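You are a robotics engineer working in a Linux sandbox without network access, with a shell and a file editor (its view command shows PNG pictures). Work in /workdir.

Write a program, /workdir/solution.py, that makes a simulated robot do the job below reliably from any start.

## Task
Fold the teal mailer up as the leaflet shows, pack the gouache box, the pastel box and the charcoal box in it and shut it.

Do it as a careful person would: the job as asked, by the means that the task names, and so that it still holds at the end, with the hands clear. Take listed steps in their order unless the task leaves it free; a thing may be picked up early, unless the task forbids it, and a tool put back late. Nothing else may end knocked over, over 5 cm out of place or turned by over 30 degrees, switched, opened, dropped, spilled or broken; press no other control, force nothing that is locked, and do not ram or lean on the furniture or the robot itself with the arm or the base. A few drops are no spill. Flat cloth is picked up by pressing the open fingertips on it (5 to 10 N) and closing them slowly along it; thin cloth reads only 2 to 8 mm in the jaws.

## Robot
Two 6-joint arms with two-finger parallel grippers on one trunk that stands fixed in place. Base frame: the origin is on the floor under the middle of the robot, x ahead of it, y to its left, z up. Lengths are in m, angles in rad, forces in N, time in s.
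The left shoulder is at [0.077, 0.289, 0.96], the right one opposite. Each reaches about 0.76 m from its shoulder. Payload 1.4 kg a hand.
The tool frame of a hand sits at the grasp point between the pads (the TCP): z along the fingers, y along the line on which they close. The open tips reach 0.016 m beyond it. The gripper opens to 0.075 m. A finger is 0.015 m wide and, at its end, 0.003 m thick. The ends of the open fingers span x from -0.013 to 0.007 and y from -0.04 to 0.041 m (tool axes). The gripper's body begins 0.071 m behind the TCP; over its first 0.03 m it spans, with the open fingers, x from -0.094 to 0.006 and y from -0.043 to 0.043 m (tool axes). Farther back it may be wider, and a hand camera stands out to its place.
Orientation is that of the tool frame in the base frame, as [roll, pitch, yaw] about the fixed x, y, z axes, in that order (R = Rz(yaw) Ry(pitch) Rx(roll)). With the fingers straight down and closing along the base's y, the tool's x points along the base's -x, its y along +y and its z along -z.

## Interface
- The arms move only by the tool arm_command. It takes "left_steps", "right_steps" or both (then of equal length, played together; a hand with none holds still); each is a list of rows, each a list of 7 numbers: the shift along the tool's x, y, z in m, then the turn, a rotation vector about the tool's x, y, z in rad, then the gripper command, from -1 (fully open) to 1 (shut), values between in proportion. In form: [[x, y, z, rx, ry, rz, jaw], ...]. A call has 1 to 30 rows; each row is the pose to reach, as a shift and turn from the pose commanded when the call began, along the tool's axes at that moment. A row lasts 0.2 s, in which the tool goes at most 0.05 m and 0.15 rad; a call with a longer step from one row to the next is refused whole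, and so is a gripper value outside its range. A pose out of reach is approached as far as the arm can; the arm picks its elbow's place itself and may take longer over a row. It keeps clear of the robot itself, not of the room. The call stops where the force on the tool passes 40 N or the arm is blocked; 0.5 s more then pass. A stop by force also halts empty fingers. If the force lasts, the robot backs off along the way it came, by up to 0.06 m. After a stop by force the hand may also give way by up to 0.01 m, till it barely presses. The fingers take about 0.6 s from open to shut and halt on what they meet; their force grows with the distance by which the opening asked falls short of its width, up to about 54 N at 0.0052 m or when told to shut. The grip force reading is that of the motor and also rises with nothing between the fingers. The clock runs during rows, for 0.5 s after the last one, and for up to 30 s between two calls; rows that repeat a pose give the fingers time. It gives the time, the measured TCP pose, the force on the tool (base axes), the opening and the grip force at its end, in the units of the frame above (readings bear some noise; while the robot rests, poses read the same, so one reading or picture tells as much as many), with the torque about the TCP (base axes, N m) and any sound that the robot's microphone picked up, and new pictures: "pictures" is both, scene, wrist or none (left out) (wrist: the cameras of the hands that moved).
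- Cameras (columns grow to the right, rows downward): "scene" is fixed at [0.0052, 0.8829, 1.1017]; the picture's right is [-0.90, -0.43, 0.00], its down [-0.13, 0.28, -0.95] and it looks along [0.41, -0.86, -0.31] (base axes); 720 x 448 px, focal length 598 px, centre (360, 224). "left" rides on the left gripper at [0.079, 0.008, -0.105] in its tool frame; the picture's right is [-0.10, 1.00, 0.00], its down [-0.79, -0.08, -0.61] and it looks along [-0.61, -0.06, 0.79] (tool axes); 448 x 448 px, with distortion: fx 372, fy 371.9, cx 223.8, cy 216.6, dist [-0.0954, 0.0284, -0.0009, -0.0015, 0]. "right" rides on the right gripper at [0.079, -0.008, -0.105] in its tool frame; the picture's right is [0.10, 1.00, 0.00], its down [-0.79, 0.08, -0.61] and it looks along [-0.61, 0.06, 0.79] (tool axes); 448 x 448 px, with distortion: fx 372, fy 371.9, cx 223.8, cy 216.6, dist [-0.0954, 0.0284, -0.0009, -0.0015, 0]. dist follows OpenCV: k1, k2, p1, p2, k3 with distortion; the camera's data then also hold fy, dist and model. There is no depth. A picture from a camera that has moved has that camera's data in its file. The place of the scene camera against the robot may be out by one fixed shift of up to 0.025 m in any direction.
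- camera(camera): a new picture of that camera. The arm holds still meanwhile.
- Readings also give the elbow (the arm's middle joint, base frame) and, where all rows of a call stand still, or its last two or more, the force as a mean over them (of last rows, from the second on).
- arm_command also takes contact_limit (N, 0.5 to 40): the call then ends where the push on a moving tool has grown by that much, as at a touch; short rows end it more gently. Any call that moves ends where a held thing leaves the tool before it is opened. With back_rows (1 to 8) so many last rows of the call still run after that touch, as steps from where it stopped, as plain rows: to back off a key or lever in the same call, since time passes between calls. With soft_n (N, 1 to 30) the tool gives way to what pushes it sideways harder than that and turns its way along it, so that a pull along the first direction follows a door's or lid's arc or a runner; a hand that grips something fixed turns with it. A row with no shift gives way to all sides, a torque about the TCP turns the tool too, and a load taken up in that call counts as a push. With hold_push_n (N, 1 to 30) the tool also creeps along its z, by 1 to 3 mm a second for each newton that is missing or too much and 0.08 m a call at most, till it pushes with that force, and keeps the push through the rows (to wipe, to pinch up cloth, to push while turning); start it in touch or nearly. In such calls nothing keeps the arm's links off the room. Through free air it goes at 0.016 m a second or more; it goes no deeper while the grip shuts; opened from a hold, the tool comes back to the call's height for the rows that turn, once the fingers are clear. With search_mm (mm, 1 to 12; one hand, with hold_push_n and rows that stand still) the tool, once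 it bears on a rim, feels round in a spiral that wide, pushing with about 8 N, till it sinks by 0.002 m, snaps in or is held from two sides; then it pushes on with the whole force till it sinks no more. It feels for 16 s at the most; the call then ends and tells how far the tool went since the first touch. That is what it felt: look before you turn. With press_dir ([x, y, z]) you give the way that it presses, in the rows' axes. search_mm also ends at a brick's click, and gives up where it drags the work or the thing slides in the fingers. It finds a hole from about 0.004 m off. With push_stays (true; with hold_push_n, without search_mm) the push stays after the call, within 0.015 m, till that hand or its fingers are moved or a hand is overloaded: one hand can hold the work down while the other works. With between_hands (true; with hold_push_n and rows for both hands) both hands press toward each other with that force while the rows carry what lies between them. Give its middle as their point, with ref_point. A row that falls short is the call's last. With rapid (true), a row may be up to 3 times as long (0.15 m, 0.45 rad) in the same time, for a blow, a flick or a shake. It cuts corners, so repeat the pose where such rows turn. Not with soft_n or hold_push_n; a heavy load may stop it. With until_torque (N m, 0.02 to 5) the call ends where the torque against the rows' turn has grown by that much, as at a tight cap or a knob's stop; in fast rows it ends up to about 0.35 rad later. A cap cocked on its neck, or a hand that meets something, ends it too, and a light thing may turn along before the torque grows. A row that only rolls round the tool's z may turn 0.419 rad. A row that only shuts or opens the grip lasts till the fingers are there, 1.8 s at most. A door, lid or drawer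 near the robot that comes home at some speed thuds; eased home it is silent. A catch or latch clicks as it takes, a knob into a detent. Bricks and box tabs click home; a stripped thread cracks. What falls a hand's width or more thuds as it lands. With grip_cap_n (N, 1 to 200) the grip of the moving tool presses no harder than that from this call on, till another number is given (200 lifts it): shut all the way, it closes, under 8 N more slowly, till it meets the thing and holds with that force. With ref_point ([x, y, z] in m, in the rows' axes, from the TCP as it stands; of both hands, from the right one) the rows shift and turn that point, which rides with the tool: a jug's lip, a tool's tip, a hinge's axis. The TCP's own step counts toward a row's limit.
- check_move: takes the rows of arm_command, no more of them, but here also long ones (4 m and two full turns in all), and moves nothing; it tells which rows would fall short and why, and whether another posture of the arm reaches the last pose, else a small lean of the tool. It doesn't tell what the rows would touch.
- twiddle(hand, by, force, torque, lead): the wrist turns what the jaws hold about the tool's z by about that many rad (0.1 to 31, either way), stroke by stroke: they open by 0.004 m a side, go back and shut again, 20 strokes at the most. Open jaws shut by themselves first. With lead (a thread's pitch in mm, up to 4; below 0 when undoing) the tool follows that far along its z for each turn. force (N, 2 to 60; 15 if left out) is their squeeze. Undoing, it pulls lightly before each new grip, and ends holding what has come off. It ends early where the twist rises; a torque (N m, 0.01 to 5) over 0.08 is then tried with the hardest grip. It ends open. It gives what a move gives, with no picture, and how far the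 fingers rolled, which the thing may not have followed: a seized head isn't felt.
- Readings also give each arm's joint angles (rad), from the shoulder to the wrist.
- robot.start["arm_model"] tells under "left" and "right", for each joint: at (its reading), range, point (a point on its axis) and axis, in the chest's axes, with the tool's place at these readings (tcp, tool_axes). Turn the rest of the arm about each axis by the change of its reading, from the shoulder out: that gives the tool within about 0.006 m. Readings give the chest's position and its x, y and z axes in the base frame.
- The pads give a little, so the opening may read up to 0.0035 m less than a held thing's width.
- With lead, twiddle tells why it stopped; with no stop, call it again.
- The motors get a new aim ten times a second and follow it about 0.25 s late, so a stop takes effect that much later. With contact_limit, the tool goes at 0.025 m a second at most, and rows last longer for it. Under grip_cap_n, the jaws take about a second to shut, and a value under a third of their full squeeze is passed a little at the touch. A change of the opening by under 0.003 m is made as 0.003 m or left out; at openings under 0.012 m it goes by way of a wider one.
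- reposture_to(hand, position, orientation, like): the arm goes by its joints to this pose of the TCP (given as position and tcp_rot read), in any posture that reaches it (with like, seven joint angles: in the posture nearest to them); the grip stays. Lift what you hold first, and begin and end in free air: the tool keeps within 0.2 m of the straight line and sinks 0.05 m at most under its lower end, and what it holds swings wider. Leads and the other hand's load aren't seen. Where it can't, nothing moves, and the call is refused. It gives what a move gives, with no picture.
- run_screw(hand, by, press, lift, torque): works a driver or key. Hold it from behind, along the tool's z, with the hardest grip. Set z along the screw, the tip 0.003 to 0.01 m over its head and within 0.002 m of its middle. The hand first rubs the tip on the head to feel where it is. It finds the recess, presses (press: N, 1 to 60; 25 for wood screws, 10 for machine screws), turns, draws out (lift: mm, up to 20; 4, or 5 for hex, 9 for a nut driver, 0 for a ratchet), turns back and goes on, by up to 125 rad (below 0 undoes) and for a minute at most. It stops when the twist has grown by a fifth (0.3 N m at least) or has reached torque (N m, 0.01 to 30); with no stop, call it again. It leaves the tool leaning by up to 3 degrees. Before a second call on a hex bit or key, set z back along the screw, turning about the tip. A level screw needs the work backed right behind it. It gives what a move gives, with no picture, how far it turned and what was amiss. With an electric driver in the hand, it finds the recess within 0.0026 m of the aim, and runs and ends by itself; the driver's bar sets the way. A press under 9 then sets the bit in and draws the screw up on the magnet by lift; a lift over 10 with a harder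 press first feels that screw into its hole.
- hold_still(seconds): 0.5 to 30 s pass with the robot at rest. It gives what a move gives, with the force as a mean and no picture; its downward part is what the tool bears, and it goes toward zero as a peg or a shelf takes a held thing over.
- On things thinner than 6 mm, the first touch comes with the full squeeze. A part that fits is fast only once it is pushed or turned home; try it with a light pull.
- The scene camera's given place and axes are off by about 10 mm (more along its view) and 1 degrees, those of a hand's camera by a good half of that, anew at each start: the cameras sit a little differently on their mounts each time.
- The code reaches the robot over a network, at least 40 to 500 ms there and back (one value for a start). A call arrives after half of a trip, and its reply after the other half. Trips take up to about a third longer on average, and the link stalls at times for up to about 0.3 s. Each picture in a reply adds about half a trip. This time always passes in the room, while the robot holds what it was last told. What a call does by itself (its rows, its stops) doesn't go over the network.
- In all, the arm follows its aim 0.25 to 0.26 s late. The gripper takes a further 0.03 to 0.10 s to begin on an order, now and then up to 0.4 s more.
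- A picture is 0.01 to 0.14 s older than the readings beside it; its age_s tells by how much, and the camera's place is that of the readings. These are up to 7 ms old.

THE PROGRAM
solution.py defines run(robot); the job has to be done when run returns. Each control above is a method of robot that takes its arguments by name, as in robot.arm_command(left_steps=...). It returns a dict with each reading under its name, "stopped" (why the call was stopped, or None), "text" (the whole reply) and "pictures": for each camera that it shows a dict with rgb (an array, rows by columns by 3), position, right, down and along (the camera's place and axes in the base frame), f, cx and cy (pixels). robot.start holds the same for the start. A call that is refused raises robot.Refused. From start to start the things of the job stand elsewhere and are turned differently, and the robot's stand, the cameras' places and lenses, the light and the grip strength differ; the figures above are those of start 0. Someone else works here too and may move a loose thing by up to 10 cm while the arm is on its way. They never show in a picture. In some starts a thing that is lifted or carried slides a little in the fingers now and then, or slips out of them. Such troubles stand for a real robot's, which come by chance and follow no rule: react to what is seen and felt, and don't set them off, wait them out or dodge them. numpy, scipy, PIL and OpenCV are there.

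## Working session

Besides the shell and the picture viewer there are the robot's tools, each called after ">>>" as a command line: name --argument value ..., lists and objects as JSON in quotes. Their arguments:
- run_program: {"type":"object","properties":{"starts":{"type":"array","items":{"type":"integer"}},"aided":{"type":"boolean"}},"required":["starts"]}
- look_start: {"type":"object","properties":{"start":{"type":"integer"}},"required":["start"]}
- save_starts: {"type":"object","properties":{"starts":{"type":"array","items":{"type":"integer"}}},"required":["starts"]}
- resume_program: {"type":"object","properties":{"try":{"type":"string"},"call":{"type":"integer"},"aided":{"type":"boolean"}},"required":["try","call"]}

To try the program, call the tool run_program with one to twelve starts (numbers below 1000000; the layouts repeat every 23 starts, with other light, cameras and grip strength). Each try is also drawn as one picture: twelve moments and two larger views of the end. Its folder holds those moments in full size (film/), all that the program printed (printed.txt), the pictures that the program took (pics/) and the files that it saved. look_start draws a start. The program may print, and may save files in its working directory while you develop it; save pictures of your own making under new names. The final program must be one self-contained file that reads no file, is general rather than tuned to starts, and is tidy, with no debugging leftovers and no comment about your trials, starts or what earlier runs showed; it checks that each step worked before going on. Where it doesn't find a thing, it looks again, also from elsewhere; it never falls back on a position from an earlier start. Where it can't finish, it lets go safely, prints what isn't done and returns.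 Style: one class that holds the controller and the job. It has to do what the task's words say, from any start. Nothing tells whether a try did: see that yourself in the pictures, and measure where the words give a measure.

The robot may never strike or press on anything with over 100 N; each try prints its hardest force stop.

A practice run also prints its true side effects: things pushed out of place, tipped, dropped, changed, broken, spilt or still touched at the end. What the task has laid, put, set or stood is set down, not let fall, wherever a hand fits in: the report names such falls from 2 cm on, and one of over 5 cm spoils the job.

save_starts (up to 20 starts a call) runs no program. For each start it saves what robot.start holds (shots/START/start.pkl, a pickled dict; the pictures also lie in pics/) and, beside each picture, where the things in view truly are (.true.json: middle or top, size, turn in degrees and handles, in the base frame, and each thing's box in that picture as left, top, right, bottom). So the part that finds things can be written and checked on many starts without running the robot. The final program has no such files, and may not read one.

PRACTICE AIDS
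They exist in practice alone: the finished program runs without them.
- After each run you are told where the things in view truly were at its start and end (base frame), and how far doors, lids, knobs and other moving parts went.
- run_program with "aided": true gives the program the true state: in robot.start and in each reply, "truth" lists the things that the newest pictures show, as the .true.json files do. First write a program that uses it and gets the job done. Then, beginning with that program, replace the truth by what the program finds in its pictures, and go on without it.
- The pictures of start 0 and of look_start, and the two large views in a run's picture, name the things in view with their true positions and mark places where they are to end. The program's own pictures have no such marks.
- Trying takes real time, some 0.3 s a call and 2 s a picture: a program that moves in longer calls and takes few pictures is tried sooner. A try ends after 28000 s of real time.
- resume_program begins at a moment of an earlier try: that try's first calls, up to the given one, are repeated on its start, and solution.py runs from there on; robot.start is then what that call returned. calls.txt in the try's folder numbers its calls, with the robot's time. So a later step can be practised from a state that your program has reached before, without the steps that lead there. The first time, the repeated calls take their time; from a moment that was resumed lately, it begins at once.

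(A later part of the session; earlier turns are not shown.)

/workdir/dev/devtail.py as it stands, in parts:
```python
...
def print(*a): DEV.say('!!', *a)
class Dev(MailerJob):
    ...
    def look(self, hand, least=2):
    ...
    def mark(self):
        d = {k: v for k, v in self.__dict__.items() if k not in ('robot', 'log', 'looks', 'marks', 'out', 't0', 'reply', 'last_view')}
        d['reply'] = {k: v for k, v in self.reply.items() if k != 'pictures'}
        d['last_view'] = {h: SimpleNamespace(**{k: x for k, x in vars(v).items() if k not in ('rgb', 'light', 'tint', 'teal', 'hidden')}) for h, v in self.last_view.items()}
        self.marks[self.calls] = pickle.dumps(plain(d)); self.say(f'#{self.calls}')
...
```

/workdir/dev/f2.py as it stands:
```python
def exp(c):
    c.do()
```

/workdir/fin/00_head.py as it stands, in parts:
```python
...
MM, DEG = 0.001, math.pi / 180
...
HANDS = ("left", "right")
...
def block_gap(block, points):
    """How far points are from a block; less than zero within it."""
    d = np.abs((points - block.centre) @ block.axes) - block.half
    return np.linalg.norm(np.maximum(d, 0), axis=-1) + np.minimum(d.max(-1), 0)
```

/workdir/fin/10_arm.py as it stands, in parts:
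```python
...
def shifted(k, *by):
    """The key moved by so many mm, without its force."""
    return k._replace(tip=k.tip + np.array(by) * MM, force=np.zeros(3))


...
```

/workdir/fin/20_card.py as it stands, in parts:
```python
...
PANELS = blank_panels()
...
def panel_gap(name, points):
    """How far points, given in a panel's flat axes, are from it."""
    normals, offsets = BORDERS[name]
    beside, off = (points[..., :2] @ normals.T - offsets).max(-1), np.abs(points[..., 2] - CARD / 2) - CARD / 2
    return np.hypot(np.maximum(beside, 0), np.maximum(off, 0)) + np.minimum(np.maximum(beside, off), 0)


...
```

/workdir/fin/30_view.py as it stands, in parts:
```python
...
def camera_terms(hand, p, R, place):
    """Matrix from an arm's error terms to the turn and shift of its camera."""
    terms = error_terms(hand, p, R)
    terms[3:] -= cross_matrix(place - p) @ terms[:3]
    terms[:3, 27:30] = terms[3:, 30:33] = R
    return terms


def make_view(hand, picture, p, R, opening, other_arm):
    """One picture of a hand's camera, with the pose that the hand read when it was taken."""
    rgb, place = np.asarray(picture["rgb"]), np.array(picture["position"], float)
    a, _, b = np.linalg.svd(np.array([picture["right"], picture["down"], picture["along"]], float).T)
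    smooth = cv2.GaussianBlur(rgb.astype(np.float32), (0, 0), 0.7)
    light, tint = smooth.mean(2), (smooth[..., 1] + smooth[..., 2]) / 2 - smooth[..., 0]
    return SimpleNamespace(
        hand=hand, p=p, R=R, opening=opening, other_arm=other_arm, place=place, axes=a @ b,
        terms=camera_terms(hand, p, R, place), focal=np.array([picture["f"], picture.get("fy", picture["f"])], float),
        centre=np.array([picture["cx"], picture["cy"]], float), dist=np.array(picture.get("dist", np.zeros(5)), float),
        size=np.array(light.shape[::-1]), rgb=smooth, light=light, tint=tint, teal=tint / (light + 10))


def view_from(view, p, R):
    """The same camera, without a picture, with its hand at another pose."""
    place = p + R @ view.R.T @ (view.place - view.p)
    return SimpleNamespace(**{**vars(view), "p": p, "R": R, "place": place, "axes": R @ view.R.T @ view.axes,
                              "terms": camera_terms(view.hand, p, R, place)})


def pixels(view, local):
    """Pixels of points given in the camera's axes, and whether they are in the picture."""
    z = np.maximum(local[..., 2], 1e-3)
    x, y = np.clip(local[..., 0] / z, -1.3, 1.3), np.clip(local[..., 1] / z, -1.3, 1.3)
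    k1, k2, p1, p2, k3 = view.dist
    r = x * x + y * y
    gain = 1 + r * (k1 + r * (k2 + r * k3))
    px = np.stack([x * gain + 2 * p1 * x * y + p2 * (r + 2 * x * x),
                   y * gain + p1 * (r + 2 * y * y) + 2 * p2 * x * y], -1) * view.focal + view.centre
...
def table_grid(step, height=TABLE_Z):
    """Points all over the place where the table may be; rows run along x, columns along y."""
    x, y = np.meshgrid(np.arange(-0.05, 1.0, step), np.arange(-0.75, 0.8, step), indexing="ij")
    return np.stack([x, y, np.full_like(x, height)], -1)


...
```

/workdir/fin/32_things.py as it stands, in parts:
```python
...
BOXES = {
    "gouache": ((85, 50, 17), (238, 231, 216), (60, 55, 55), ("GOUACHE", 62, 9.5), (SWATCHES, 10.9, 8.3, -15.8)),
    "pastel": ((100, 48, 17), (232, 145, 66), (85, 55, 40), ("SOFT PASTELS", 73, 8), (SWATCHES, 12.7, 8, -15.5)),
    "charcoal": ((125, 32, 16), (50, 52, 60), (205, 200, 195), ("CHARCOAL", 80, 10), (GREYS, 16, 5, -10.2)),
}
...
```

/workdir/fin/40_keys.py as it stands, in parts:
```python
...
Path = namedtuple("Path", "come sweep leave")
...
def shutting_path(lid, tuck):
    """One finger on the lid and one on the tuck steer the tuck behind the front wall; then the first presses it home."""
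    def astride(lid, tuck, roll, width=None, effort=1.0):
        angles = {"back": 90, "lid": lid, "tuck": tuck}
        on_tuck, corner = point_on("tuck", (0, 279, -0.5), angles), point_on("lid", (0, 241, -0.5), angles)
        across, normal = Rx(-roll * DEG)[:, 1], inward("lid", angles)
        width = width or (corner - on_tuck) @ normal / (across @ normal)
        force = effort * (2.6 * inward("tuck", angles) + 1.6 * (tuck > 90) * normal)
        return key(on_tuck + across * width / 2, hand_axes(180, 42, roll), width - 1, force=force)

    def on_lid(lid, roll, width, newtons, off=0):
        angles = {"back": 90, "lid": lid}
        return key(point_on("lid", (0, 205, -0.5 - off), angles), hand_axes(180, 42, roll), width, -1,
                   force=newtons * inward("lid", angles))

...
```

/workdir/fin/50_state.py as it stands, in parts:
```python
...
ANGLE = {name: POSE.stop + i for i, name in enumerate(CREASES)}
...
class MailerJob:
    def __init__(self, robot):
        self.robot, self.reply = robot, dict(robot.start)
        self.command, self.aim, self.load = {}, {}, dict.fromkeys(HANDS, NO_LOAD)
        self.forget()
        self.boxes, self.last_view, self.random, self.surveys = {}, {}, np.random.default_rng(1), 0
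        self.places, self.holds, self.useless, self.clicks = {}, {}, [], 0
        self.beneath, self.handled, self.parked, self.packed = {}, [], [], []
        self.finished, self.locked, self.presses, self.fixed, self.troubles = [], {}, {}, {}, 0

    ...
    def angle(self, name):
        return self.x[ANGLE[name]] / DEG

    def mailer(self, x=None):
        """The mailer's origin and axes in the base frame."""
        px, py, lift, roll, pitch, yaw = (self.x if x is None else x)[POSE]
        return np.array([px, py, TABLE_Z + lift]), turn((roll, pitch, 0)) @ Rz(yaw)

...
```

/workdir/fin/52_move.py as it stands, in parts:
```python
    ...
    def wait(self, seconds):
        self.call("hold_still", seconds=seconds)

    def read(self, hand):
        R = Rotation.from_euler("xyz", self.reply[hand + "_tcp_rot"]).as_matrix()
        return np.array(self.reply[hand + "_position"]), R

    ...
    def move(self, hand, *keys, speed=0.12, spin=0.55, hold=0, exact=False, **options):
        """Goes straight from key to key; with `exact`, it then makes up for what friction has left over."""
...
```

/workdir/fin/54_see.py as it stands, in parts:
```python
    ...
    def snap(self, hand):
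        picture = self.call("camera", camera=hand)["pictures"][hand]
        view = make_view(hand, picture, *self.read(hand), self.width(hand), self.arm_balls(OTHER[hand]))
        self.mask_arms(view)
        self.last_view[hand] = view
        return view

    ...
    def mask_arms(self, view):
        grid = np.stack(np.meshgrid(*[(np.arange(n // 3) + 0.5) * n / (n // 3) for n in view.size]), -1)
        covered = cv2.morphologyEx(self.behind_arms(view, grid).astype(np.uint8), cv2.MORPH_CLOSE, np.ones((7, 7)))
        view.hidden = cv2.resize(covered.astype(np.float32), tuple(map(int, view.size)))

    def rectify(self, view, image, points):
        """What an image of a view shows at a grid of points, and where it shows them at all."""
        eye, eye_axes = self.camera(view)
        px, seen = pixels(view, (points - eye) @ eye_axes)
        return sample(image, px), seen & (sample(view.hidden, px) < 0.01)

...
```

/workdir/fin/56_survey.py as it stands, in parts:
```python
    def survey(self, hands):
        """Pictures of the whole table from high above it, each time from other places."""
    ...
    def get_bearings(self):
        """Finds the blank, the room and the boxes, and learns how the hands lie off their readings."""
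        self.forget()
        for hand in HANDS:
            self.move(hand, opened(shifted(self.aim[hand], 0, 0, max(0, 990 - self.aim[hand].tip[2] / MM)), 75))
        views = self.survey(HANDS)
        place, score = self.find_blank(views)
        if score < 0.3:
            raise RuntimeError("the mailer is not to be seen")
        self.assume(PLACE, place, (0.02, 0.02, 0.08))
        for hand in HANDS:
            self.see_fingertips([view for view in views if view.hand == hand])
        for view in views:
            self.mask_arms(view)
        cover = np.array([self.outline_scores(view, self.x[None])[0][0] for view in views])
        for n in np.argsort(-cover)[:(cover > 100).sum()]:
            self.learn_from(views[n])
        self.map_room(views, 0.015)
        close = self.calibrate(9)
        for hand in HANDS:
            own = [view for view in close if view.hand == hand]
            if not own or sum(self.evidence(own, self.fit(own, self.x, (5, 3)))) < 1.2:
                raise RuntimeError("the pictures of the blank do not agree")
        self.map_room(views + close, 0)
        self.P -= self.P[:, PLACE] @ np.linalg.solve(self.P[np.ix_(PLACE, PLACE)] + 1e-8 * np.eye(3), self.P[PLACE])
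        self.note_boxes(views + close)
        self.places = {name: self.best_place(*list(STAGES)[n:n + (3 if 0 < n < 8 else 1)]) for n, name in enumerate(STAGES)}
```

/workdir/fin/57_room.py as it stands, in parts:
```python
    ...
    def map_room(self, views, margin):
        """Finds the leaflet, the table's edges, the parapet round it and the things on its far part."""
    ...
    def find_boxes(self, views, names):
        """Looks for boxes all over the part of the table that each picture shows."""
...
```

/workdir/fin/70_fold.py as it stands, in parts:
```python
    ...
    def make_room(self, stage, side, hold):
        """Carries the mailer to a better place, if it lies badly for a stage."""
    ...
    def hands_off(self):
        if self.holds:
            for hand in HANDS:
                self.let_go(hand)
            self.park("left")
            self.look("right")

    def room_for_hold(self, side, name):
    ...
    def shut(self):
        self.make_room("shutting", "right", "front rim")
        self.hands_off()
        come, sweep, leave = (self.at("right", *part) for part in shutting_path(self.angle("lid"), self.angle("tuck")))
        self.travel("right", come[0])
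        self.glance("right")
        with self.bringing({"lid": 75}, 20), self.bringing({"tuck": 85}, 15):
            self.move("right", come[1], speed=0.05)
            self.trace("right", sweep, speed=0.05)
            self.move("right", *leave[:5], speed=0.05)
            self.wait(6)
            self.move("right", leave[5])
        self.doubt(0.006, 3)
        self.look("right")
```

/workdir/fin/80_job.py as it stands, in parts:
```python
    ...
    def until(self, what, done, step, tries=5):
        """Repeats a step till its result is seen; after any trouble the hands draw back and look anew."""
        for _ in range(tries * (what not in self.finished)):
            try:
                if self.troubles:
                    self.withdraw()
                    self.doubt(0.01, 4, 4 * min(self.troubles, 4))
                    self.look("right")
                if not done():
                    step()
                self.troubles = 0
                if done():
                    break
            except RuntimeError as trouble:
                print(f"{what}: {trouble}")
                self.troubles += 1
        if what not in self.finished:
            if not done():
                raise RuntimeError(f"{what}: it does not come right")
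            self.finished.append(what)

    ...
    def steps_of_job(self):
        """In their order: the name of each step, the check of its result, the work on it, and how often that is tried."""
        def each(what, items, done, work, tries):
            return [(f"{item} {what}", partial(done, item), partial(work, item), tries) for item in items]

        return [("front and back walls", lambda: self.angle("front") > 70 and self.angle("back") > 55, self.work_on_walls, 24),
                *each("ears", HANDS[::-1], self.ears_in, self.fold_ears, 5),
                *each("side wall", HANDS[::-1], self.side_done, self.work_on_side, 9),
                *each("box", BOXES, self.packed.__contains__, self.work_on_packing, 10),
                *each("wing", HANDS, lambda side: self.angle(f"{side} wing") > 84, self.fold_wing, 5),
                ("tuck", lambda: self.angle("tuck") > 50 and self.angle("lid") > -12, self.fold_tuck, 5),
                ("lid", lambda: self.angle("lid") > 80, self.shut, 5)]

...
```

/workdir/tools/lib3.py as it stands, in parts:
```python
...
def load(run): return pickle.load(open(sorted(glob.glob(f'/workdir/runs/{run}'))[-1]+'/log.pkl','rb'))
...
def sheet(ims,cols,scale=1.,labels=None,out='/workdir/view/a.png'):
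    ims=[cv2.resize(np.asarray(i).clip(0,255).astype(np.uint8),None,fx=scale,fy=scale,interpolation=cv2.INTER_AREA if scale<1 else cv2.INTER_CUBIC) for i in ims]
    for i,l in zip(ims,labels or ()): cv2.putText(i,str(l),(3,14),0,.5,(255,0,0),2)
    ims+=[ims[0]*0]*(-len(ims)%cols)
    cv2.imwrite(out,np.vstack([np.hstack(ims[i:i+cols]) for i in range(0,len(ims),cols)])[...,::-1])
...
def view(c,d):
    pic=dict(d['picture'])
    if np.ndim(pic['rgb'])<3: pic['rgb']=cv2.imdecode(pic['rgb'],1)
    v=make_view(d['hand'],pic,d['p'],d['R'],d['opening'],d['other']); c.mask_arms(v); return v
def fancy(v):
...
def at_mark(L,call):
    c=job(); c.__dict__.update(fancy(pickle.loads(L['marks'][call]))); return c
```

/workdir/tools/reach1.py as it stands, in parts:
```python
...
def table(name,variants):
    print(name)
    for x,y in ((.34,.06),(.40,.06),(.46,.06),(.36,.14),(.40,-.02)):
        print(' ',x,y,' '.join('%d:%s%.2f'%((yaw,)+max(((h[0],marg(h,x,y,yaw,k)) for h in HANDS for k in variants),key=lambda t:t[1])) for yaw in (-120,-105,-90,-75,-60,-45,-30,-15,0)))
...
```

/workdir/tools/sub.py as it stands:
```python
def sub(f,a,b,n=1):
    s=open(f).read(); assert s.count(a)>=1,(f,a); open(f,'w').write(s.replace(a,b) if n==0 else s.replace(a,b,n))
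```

>>> save_starts --starts '[139,140,141,142,143,144,145,146,147,148,149,150,151,152,153,154,155,156,157,158]'

```text
shots/139: start.pkl, pics/000_scene.true.json, pics/000_right.true.json, pics/000_left.true.json
shots/140: start.pkl, pics/000_scene.true.json, pics/000_right.true.json, pics/000_left.true.json
shots/141: start.pkl, pics/000_scene.true.json, pics/000_right.true.json, pics/000_left.true.json
shots/142: start.pkl, pics/000_scene.true.json, pics/000_right.true.json, pics/000_left.true.json
shots/143: start.pkl, pics/000_scene.true.json, pics/000_right.true.json, pics/000_left.true.json
shots/144: start.pkl, pics/000_scene.true.json, pics/000_right.true.json, pics/000_left.true.json
shots/145: start.pkl, pics/000_scene.true.json, pics/000_right.true.json, pics/000_left.true.json
shots/146: start.pkl, pics/000_scene.true.json, pics/000_right.true.json, pics/000_left.true.json
shots/147: start.pkl, pics/000_scene.true.json, pics/000_right.true.json, pics/000_left.true.json
shots/148: start.pkl, pics/000_scene.true.json, pics/000_right.true.json, pics/000_left.true.json
shots/149: start.pkl, pics/000_scene.true.json, pics/000_right.true.json, pics/000_left.true.json
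shots/150: start.pkl, pics/000_scene.true.json, pics/000_right.true.json, pics/000_left.true.json
shots/151: start.pkl, pics/000_scene.true.json, pics/000_right.true.json, pics/000_left.true.json
shots/152: start.pkl, pics/000_scene.true.json, pics/000_right.true.json, pics/000_left.true.json
shots/153: start.pkl, pics/000_scene.true.json, pics/000_right.true.json, pics/000_left.true.json
shots/154: start.pkl, pics/000_scene.true.json, pics/000_right.true.json, pics/000_left.true.json
shots/155: start.pkl, pics/000_scene.true.json, pics/000_right.true.json, pics/000_left.true.json
shots/156: start.pkl, pics/000_scene.true.json, pics/000_right.true.json, pics/000_left.true.json
shots/157: start.pkl, pics/000_scene.true.json, pics/000_right.true.json, pics/000_left.true.json
shots/158: start.pkl, pics/000_scene.true.json, pics/000_right.true.json, pics/000_left.true.json
```

```bash
cd /workdir && cat > tools/wb1.py <<'E'
exec(open('/workdir/tools/lib3.py').read())
rows=[]
for d in sorted(glob.glob('/workdir/shots/*/start.pkl'),key=lambda d:int(d.split('/')[-2])):
    s=pickle.load(open(d,'rb')); n=int(d.split('/')[-2])
    for h in HANDS:
        im=np.asarray(s['pictures'][h]['rgb']).astype(np.float32); top=cv2.blur(im,(5,5))[:330].reshape(-1,3)
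        m=top.min(1); w=np.median(top[(m>np.percentile(m,65))&(m<np.percentile(m,90))+1],0)
        w=np.median(top[m>=np.percentile(m,70)],0)
        g=im.mean(2); noise=np.median(np.abs(g-cv2.medianBlur(g,3))[:330]); noise=np.mean(np.abs(g-cv2.GaussianBlur(g,(0,0),1.))[400:440,180:260])
        gr=np.hypot(cv2.Sobel(g,5,1,0),cv2.Sobel(g,5,0,1)); g2=cv2.GaussianBlur(g,(0,0),2); gr2=np.hypot(cv2.Sobel(g2,5,1,0),cv2.Sobel(g2,5,0,1))
        rows.append((n,h,w[0]/w[1],w[2]/w[1],w[1],(im.max(2)>252)[:330].mean(),noise,np.percentile(gr,99.7)/np.percentile(gr2,99.7),im))
A=np.array([r[2:8] for r in rows]); print(len(A)); 
for q in (0,2,10,50,90,98,100): print(q,np.percentile(A,q,axis=0))
pick=[]
for col,sg in ((0,1),(0,-1),(1,1),(1,-1),(2,1),(2,-1),(3,-1),(4,-1),(5,1)):
    for i in np.argsort(sg*A[:,col]):
        if i not in pick: pick.append(i); 
        if len(pick)%2==0: break
sheet([rows[i][8] for i in pick],6,.55,[f'{rows[i][0]}{rows[i][1][0]}' for i in pick])
E
python3 tools/wb1.py
```

```text
166
0 [  0.509   0.695 112.64    0.      0.726   1.613]
2 [  0.554   0.768 126.512   0.      0.806   1.697]
10 [  0.847   0.899 148.31    0.      1.082   1.847]
50 [  1.009   0.955 188.4     0.      1.996   2.19 ]
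90 [  1.053   0.999 225.9     0.021   3.561   2.597]
98 [  1.147   1.042 239.868   0.112   4.77    2.829]
100 [  1.273   1.173 247.16    0.178   5.152   2.927]
```

View /workdir/view/a.png

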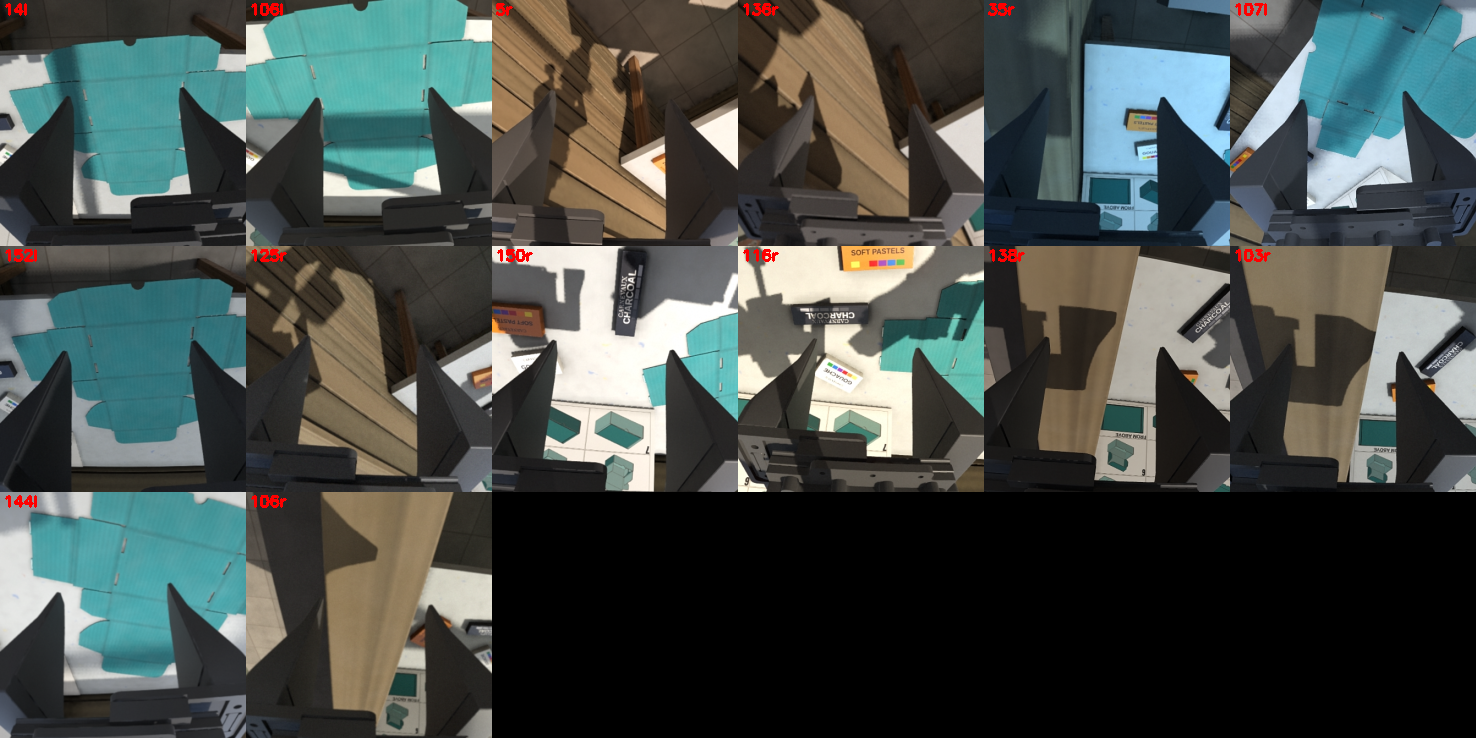

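```bash
cd /workdir && cp -r fin fin_bak11 && cat > tools/ed1.py <<'E'
exec(open('tools/sub.py').read())
sub('fin/30_view.py','''def make_view(hand, picture, p, R, opening, other_arm):
    """One picture of a hand's camera, with the pose that the hand read when it was taken."""
    rgb, place = np.asarray(picture["rgb"]), np.array(picture["position"], float)
    a, _, b = np.linalg.svd(np.array([picture["right"], picture["down"], picture["along"]], float).T)
    smooth = cv2.GaussianBlur(rgb.astype(np.float32), (0, 0), 0.7)
    light, tint = smooth.mean(2), (smooth[..., 1] + smooth[..., 2]) / 2 - smooth[..., 0]
    return SimpleNamespace(
        hand=hand, p=p, R=R, opening=opening, other_arm=other_arm, place=place, axes=a @ b,
        terms=camera_terms(hand, p, R, place), focal=np.array([picture["f"], picture.get("fy", picture["f"])], float),
        centre=np.array([picture["cx"], picture["cy"]], float), dist=np.array(picture.get("dist", np.zeros(5)), float),
        size=np.array(light.shape[::-1]), rgb=smooth, light=light, tint=tint, teal=tint / (light + 10))
''','''def make_view(hand, picture, p, R, opening, other_arm):
    """One picture of a hand's camera, with the pose that the hand read when it was taken."""
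    raw, place = np.asarray(picture["rgb"], np.float32), np.array(picture["position"], float)
    a, _, b = np.linalg.svd(np.array([picture["right"], picture["down"], picture["along"]], float).T)
    return SimpleNamespace(
        hand=hand, p=p, R=R, opening=opening, other_arm=other_arm, place=place, axes=a @ b,
        terms=camera_terms(hand, p, R, place), focal=np.array([picture["f"], picture.get("fy", picture["f"])], float),
        centre=np.array([picture["cx"], picture["cy"]], float), dist=np.array(picture.get("dist", np.zeros(5)), float),
        size=np.array(raw.shape[1::-1]), raw=cv2.GaussianBlur(raw, (0, 0), 0.7))


def white_of(views):
    """The colour in which a camera shows white: that of the brightest parts of its pictures, which are table."""
    whites = []
    for view in views:
        colours = view.raw[::3, ::3].reshape(-1, 3)
        colours = colours[colours.max(1) < 250]
        white = np.median(colours[colours.sum(1) >= np.percentile(colours.sum(1), 92)], 0)
        whites.append(white / white.sum())
    return np.median(whites, 0)


def develop(view, white):
    """Takes a camera's cast out of a picture, and works out how bright and how teal each pixel is."""
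    view.rgb = np.minimum(view.raw * (white.max() / white), 255).astype(np.float32)
    view.light, view.tint = view.rgb.mean(2), view.rgb[..., 1:].mean(2) - view.rgb[..., 0]
    view.teal = view.tint / (view.light + 10)
''')
sub('fin/54_see.py','''        self.mask_arms(view)
        self.last_view[hand] = view''','''        develop(view, self.white[hand])
        self.mask_arms(view)
        self.last_view[hand] = view''')
sub('fin/50_state.py','''        self.places, self.holds, self.useless, self.clicks = {}, {}, [], 0
''','''        self.white = dict.fromkeys(HANDS, np.ones(3))
        self.places, self.holds, self.useless, self.clicks = {}, {}, [], 0
''')
sub('fin/56_survey.py','''        views = self.survey(HANDS)
''','''        views = self.survey(HANDS)
        self.white = {hand: white_of([view for view in views if view.hand == hand]) for hand in HANDS}
        for view in views:
            develop(view, self.white[view.hand])
''')
sub('tools/lib3.py','''    v=make_view(d['hand'],pic,d['p'],d['R'],d['opening'],d['other']); c.mask_arms(v); return v''','''    v=make_view(d['hand'],pic,d['p'],d['R'],d['opening'],d['other']); develop(v,c.white[v.hand]); c.mask_arms(v); return v''')
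sub('dev/devtail.py',"if k not in ('rgb', 'light'","if k not in ('raw', 'rgb', 'light'")
E
python3 tools/ed1.py && cat > tools/wb2.py <<'E'
exec(open('/workdir/tools/lib3.py').read())
seen=set(); errs=[]
for d in sorted(glob.glob('/workdir/runs/07[256]_start*'))+sorted(glob.glob('/workdir/runs/065_start*')):
    s=d.split('/')[-1]
    if s[4:] in seen: continue
    seen.add(s[4:]); L=load(s); m=sorted(L['marks'])[0]; c=at_mark(L,m)
    for hand in HANDS:
        T=[]; vs=[view(c,dv) for dv in L['views'][:32] if dv['hand']==hand]
        for v in vs:
            g=table_grid(.01); rgb,sn=c.rectify(v,v.raw,g)
            o,A=c.mailer(); gap=np.min([panel_gap(n,(g-o)@A) for n in PANELS],0)
            tab=sn&(block_gap(c.table,g)<1e-6)&(gap>.02)&(g[...,0]>.2)
            if tab.sum()>50: T.append(np.median(rgb[tab],0))
        T=np.array(T); t=np.median(T/T[:,1:2],0); w=white_of(vs[:7]); errs.append((s[9:]+hand[0],(w/w[1]-t)[[0,2]]))
E=np.array([e for _,e in errs]); print(E.mean(0),E.std(0)); print([(n,e.round(2)) for n,e in errs if np.abs(e).max()>.025 or n[:2]=='35'])
E
python3 tools/wb2.py
```

```text
[ 0.002 -0.002] [0.005 0.009]
[('33l', array([ 0.01, -0.03], dtype=float32)), ('33r', array([ 0.02, -0.04], dtype=float32)), ('35l', array([ 0.01, -0.01], dtype=float32)), ('35r', array([ 0.  , -0.01], dtype=float32))]
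```

```bash
cd /workdir && cat > tools/wb3.py <<'E'
exec(open('/workdir/tools/lib3.py').read())
for s in sys.argv[1:]:
    L=load(s); m=sorted(L['marks'])[0]; out=s[4:]
    for bal in (0,1):
        c=at_mark(L,m); ds=[d for d in L['views'] if d['call']<=m][-32:]
        vs=[view(c,d) for d in ds]
        if bal:
            c.white={h:white_of([v for v in vs[:14] if v.hand==h]) for h in HANDS}; vs=[view(c,d) for d in ds]
        old=c.table; c.map_room(vs,0); S=c.find_boxes(vs,list(BOXES))
        out+=f' | tab {np.abs(c.table.centre-old.centre).max()/MM:.0f} {np.abs(c.table.half-old.half).max()/MM:.0f} '+' '.join(f'{n[0]}{max(x[0] for x in S[n]):.2f}/{np.linalg.norm((max(S[n],key=lambda x:x[0])[1]-c.boxes[n])[:2])/MM:.0f}' for n in BOXES)
    print(out,flush=True)
E
(python3 tools/wb3.py 076_start35 076_start33 076_start26 075_start2 > /tmp/a1 &) ; python3 tools/wb3.py 075_start18 076_start28 076_start34 075_start21; sleep 5; cat /tmp/a1
```

```text
start18 | tab 2 3 g0.91/0 p0.90/0 c0.80/0 | tab 3 0 g0.89/0 p0.90/0 c0.79/0
start28 | tab 0 0 g0.85/0 p0.81/0 c0.82/0 | tab 1 0 g0.85/0 p0.81/0 c0.82/0
start34 | tab 0 0 g0.80/0 p0.87/0 c0.79/0 | tab 0 0 g0.80/0 p0.87/0 c0.79/0
start21 | tab 2 0 g0.86/0 p0.79/0 c0.83/0 | tab 2 0 g0.86/0 p0.79/0 c0.83/0
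start35 | tab 3 3 g0.82/1 p0.90/1 c0.82/0 | tab 7 2 g0.82/1 p0.90/1 c0.82/0
start33 | tab 2 0 g0.85/0 p0.90/0 c0.79/0 | tab 2 2 g0.85/0 p0.90/0 c0.79/0
start26 | tab 2 3 g0.87/0 p0.89/0 c0.80/1 | tab 7 3 g0.87/0 p0.89/1 c0.80/1
start2 | tab 1 0 g0.79/0 p0.86/0 c0.80/0 | tab 1 0 g0.80/0 p0.86/0 c0.79/0
```

```bash
cd /workdir && for s in 24 32 34 28 30; do echo "== $s"; grep -B4 -A7 "^!! .* box:" runs/076_start$s/log.txt | cut -c1-160 | head -14; done; sed -n 478,492p runs/076_start24/calls.txt | cut -c1-200
```

```text
== 24
   look 18 r2 m0.47 c0.95 @431,37,-97 err 0,0,-0 li=86?(90)
   gouache #94 s0.84 err -4,0,-1
  move_box gouache
   gouache #95 s0.32 
!! gouache box: the gouache box is not in the fingers
   look 19 r2 m0.54 c0.95 @430,39,-97 err -1,2,-0 li=86(90)
#501
   gouache #98 s0.83 err -2,2,-1
  move_box gouache 0
   gouache #99 s0.85 err -1,-0,-2
   glance #100 n9 m0.05 c0.96
   gouache #101 s0.30 
== 32
   look 18 r2 m0.46 c0.94 @441,-7,-94 err 1,0,-0
   gouache #93 s0.90 err 0,1,-0
  move_box gouache
   gouache #94 s0.91 err 0,3,-0
!! gouache box: the gouache box is not in the fingers
   look 19 r2 m0.62 c0.92 @441,-7,-95 err 0,-0,-1
#503
   gouache #97 s0.40 
   gouache #98 s0.90 err -1,2,0
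  move_box gouache 45
   gouache #99 s0.88 err 0,1,-1
#523
== 34
#482
   gouache #95 s0.87 err -3,1,-1
  move_box gouache 45
   gouache #96 s0.27 
!! gouache box: the gouache box is not in the fingers
   look 17 r2 m0.63 c0.94 @436,13,-94 err -1,2,-0 lt=94(90) li=85(90)
#499
   gouache #99 s0.28 
   gouache #100 s0.89 err -4,1,-1
  move_box gouache
   gouache #101 s0.89 err -4,-0,-1
   glance #102 n26 m0.23 c0.95
== 28
   gouache #95 s0.90 err -2,-0,-0
  move_box gouache
   gouache #96 s0.72 err -0,2,-0
   stop 528 row 1 (right hand): the held thing left the tool
!! gouache box: the right hand was stopped: stopped in row 1 (right hand): the held thing left the tool; the commanded pose is now the measured one
   look 20 r2 m0.60 c0.94 @439,2,-85 err -1,3,-0 li=86?(90)
#537
   gouache #99 s0.90 err 0,-0,-0
  move_box gouache
   gouache #100 s0.68 err -0,1,-0
   glance #101 n26 m0.37 c0.98
   gouache #102 s0.79 err -2,4,1
== 30
   pastel #94 s0.79 err -0,-1,1
  move_box pastel
   pastel #95 s0.43 
   stop 503 row 3 (right hand): the held thing left the tool
!! pastel box: the right hand was stopped: stopped in row 3 (right hand): the held thing left the tool; the commanded pose is now the measured one
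   look 20 r2 m0.67 c0.88 @435,6,-94 err 1,-0,-1
#512
   pastel #98 s0.83 err 0,-0,-0
  move_box pastel
   pastel #99 s0.54 
   glance #100 n15 m0.18 c0.93
   pastel #101 s0.49 
478 589.4 s arm_command
479 589.6 s check_move
480 591.2 s arm_command
481 591.4 s check_move
482 592.8 s arm_command
483 593.0 s check_move
484 594.1 s arm_command
485 594.4 s check_move
486 595.5 s arm_command
487 595.8 s check_move
488 596.9 s arm_command
489 597.2 s check_move
490 598.3 s arm_command
491 598.6 s check_move
492 599.8 s arm_command
```

```bash
cd /workdir && cat > tools/endest.py <<'E'
exec(open('/workdir/tools/lib3.py').read())
for d in sorted(glob.glob('/workdir/runs/07[56]_start*')):
    L=load(d.split('/')[-1]); e=L['looks'][-1]
    if 'shut' in e['step']:
        print(d[-7:].strip('_'),len(e['views']),' '.join(f"{n[0]}{e['x'][ANGLE[n]]/DEG:.0f}~{math.sqrt(e['P'][ANGLE[n],ANGLE[n]])/DEG:.0f}" for n in ('lid','tuck','front','back','left wing','right wing')), sum('shut' in l['step'] for l in L['looks']),end=' | ')
E
python3 tools/endest.py; echo; grep -c "fold_side\|wipe_again" runs/076*/log.txt | cut -d/ -f2,3 | tr '\n' ' '; echo; for w in fold_ears fold_wing fold_tuck press_side pinch_up "push " carry; do echo -n "$w: "; grep -c "^  $w" runs/076*/log.txt | cut -d: -f2 | tr '\n' ' '; echo; done; grep -h "stop " runs/076*/log.txt | sed 's/stop [0-9]* row [0-9]*//' | sort | uniq -c
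```

```text
start18 2 l83~2 t89~1 f90~0 b91~0 l91~1 r94~1 2 | start6 5 l86~17 t90~7 f90~0 b91~0 l93~1 r93~1 1 | 
076_start23/log.txt:2 076_start24/log.txt:2 076_start26/log.txt:2 076_start27/log.txt:2 076_start28/log.txt:2 076_start30/log.txt:2 076_start32/log.txt:2 076_start33/log.txt:2 076_start34/log.txt:2 076_start35/log.txt:0 
fold_ears: 2 2 2 2 2 2 2 2 2 0 
fold_wing: 2 2 2 2 2 2 2 2 2 0 
fold_tuck: 1 1 1 1 1 1 1 1 1 0 
press_side: 2 2 2 2 2 2 2 2 2 0 
pinch_up: 2 2 2 2 2 2 2 2 2 3 
push : 3 5 5 4 6 5 5 5 3 7 
carry: 3 3 3 3 3 3 3 3 3 0 
      6     (left hand): the held thing left the tool
     17     (right hand): the arm was blocked
      7     (right hand): the held thing left the tool
```

```bash
cd /workdir && sed -n '/^def shutting_path/,/^$/p' fin/40_keys.py; sed -n '/^def tuck_path/,/^def /p' fin/40_keys.py | head -30; sed -n '/^STAGES/,$p' fin/40_keys.py
```

```text
def shutting_path(lid, tuck):
    """One finger on the lid and one on the tuck steer the tuck behind the front wall; then the first presses it home."""
    def astride(lid, tuck, roll, width=None, effort=1.0):
        angles = {"back": 90, "lid": lid, "tuck": tuck}
        on_tuck, corner = point_on("tuck", (0, 279, -0.5), angles), point_on("lid", (0, 241, -0.5), angles)
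        across, normal = Rx(-roll * DEG)[:, 1], inward("lid", angles)
        width = width or (corner - on_tuck) @ normal / (across @ normal)
        force = effort * (2.6 * inward("tuck", angles) + 1.6 * (tuck > 90) * normal)
        return key(on_tuck + across * width / 2, hand_axes(180, 42, roll), width - 1, force=force)

def tuck_path(lid, tuck):
    """Takes the tuck by its faces and bends it over, then brings the lid upright."""
    def at(lid, tuck, width, back=0, z=1.5):
        Q, t = panel_frames({"back": 90, "lid": lid, "tuck": tuck})["tuck"]
        along = unit((-1, -1, 0))
        return key(Q @ ((25, 275, z) - back * along) + t / MM, Q @ np.c_[np.cross(UP, along), UP, along], width,
                   grip=width == 3)

    aside = -35 * math.sin((45 - tuck) * DEG)
    come = [at(lid, 45, 70, 45, aside), at(lid, 45, 70, 0, aside), at(lid, 42, 40, 0, aside * 2 / 3),
            at(lid, 42, 20, 0, aside / 6), at(lid, 42, 3)]
    return Path(come, [at(lid - 2, 75, 3), at(-30, 95, 3), at(-35, 114, 3)],
                [at(-28, 90, 3), at(-15, 66, 3), at(0, 62, 3), at(14, 60, 3), at(2, 60, 3), at(2, 60, 30), at(2, 60, 30, 50)])


def shutting_path(lid, tuck):
STAGES = stages()
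```

```bash
cd /workdir && sed -i "s/if 'shut' in e\['step'\]:/if e['angles']['lid']>50:/" tools/endest.py && python3 tools/endest.py; echo; sed -n '/^def shutting_path/,/^STAGES/p' fin/40_keys.py | sed -n 10,32p; tail -14 runs/075_start18/log.txt | cut -c1-150
```

```text
start15 4 l88~4 t89~2 f90~0 b92~0 l93~1 r91~0 0 | start18 2 l83~2 t89~1 f90~0 b91~0 l91~1 r94~1 2 | start2 3 l85~2 t88~1 f90~0 b91~1 l94~1 r95~1 0 | start20 4 l85~1 t88~1 f89~0 b92~0 l94~1 r93~1 0 | start21 5 l86~2 t87~1 f90~0 b92~0 l96~1 r94~1 0 | start6 5 l86~17 t90~7 f90~0 b91~0 l93~1 r93~1 1 | start8 5 l84~1 t88~15 f90~0 b91~1 l90~1 r98~1 0 | start23 5 l93~20 t85~15 f90~0 b91~0 l89~2 r93~1 0 | start24 3 l82~2 t88~1 f90~0 b91~0 l92~1 r93~0 0 | start26 5 l93~20 t85~15 f90~0 b91~1 l91~1 r94~1 0 | start27 5 l85~4 t88~4 f90~0 b91~0 l94~1 r94~1 0 | start28 5 l87~20 t90~15 f91~0 b91~0 l90~1 r92~1 0 | start30 5 l93~20 t85~15 f91~0 b90~0 l91~1 r95~1 0 | start32 5 l87~20 t85~15 f90~0 b90~0 l89~2 r94~1 0 | start33 3 l84~2 t88~1 f90~0 b91~0 l93~1 r91~1 0 | start34 5 l91~4 t87~1 f90~0 b92~0 l92~1 r92~1 0 | 

    def on_lid(lid, roll, width, newtons, off=0):
        angles = {"back": 90, "lid": lid}
        return key(point_on("lid", (0, 205, -0.5 - off), angles), hand_axes(180, 42, roll), width, -1,
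                   force=newtons * inward("lid", angles))

    start = astride(lid, tuck, 15, 52, 0)
    sweep = [astride(6, 78, 15, 50, 0.5)] + [astride(*step) for step in (
        (12, 95, 15), (22, 110, 8), (36, 112, -5), (48, 112, -16), (56, 112, -24), (63, 112, -31), (71, 112, -36))]
    return Path([shifted(start, 0, 0, 25), start], sweep,
                [on_lid(72, -25, 47, 3), on_lid(74, -10, 52, 3), on_lid(80, 12, 50, 4), on_lid(87, 12, 50, 6),
                 on_lid(92, 12, 50, 9), on_lid(90, 12, 50, 0, 60)])


def in_tray(z, width, lean=15):
    return key((0, 2, z), hand_axes(180, lean), width, grip=True)


# Where a hand holds the mailer while the other one works on its right side: the key, and the wall that bears it.
HOLDS = {
    "front wall": (key((-55, -58, 40), hand_axes(0, 30), 3, grip=True), "front"),
    "front middle": (key((-10, -58, 38), hand_axes(0, 18), 3, grip=True), "front"),
    "front rim": (key((-52, -58, 46), hand_axes(0, 45), 3, grip=True), "front"),
 ~0.02 ~0.01   look 21 r2 m0.62 c0.75 @396,45,-102 err 0,1,-0
  take_hold right front rim
   look 22 r2 m0.65 c0.75 @396,45,-102 err 1,1,-0 rw=94
#636
  fold_tuck 
  take_hold right front rim
   look 23 r2 m0.59 c0.78 @396,44,-103 err 1,1,1 B=91 L=0 T=62
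#653
  shut 
   look 24 r2 m0.59 c0.73 @396,44,-103 err 0,1,1
   glance #123 n67 m0.78 c0.99
   look 25 r2 m0.40 c0.89 @399,44,-102 err 0,2,0 L=92(83) T=88
END F=89 B=91 L=92 T=88 lo=90 lt=93 li=86 lfe=90 lbe=90 lw=91 ro=90 rt=91 ri=88 rfe=90 rbe=90 rw=94
calls 683 robot time 1227.7 real 1233 done: ['lid']
```

```bash
cd /workdir && cat > tools/ed2.py <<'E'
exec(open('tools/sub.py').read())
sub('fin/40_keys.py','''    start = astride(lid, tuck, 15, 52, 0)
    sweep = [astride(6, 78, 15, 50, 0.5)] + [astride(*step) for step in (
        (12, 95, 15), (22, 110, 8), (36, 112, -5), (48, 112, -16), (56, 112, -24), (63, 112, -31), (71, 112, -36))]
    return Path([shifted(start, 0, 0, 25), start], sweep,
                [on_lid(72, -25, 47, 3), on_lid(74, -10, 52, 3), on_lid(80, 12, 50, 4), on_lid(87, 12, 50, 6),
                 on_lid(92, 12, 50, 9), on_lid(90, 12, 50, 0, 60)])
''','''    home = [on_lid(80, 12, 50, 4), on_lid(87, 12, 50, 6), on_lid(92, 12, 50, 9), on_lid(90, 12, 50, 0, 60)]
    if lid > 62:  # the tuck is in already
        return Path([on_lid(lid, 12, 50, 0, 45), on_lid(lid, 12, 50, 0, 5)], [], home)
    steps = [step for step in ((6, 78, 15, 50, 0.5), (12, 95, 15), (22, 110, 8), (36, 112, -5), (48, 112, -16),
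                               (56, 112, -24), (63, 112, -31), (71, 112, -36)) if step[0] > lid - 10]
    start = astride(lid, tuck, steps[0][2], 52, 0)
    return Path([shifted(start, 0, 0, 25), start], [astride(*step) for step in steps],
                [on_lid(72, -25, 47, 3), on_lid(74, -10, 52, 3)] + home)
''')
sub('fin/70_fold.py','''            self.move("right", *leave[:5], speed=0.05)
            self.wait(6)
            self.move("right", leave[5])''','''            self.move("right", *leave[:-1], speed=0.05)
            self.wait(6)
            self.move("right", leave[-1])''')
sub('fin/70_fold.py','''        self.make_room("shutting", "right", "front rim")
        self.hands_off()''','''        if self.angle("lid") < 30:
            self.make_room("shutting", "right", "front rim")
        self.hands_off()''')
sub('fin/80_job.py','''                    self.look("right")
                if not done():''','''                    self.look(HANDS[self.troubles % 2])
                if not done():''')
sub('fin/80_job.py','''                self.troubles += 1
''','''                self.troubles += 1
                if self.troubles > 7:
                    raise
''')
sub('fin/80_job.py','''("lid", lambda: self.angle("lid") > 80, self.shut, 5)''','''("lid", lambda: self.angle("lid") > 80 and self.angle("tuck") > 78, self.shut, 5)''')
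E
python3 tools/ed2.py; sed -n '/^def stages/,/^STAGES/p' fin/40_keys.py
```

```text
def stages():
    def keys(*paths):
        return [k for path in paths for k in path.come[:2] + path.sweep[::-2] + path.leave[-1:]]

    def held(side, hold, work):
        k = HOLDS[hold][0]
        return [{OTHER[side]: for_side(side, [bearing_down(k, 15)]), side: for_side(side, work)},
                {OTHER[side]: for_side(side, [opened(shifted(k, 0, 0, 60), 40)])}]

    front, back, side = front_wall_path(), back_wall_path(), side_path()
    facing, ears = (0.44, 0.06, -90 * DEG), keys(back_ear_path(78), front_ear_path())
    sides = keys(side) + [astride_side(100, 30), on_side(70, 18)]
    return {
        "walls": Stage((0.385, 0.05, 5 * DEG), {}, [
            {"right": pinch_keys("front", -45)}, {"left": pinch_keys("tuck", 0)},
            {"left": [base_hold(3, 20)], "right": keys(front)},
            {"right": front.sweep[-1:], "left": keys(back) + back.come[2:]}, *held("right", "front wall", [])]),
        "right ears": Stage(facing, WALLS_UP, held("right", "front wall", ears)),
        "left ears": Stage(facing, WALLS_UP, held("left", "front wall", ears) + held("right", "back ear", [])),
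        "right side": Stage(facing, EARS_IN, held("right", "back ear", sides + keys(lid_lean_path()))),
        "left side": Stage(facing, {**TRAY, "left outer": 0, "left top": 0, "left inner": 0}, held("left", "side wall", sides)),
        "packing": Stage(facing, TRAY, [{"right": [in_tray(7, 60), in_tray(110, 60)]}]),
        "left wing": Stage(facing, TRAY, held("left", "front rim", keys(wing_path(-21)))),
        "right wing": Stage(facing, TRAY, held("right", "front rim", keys(wing_path(-21)))),
        "tuck": Stage(facing, TRAY, held("right", "front rim", [k for part in tuck_path(-21, 14) for k in part[::2]])),
        "shutting": Stage((0.415, 0.02, -100 * DEG), READY, [{"right": keys(shutting_path(0, 64))}]),
    }


STAGES = stages()
```

```bash
cd /workdir && cat > tools/ed3.py <<'E'
exec(open('tools/sub.py').read())
sub('fin/80_job.py','''        for _ in range(tries * (what not in self.finished)):
''','''        self.troubles = min(self.troubles, 1)
        for _ in range(tries * (what not in self.finished)):
''')
E
python3 tools/ed3.py && ./mk2 dev/f2.py && python3 - <<'E'
exec(open('/workdir/tools/lib3.py').read())
for a in ((0,64),(45,100),(75,88)): p=shutting_path(*a); print([len(x) for x in p], p.come[1].tip.round(3))
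E
```

```text
[2, 8, 6] [0.    0.051 0.195]
[2, 5, 6] [ 0.    -0.02   0.122]
[2, 0, 4] [-0.    -0.041  0.101]
```

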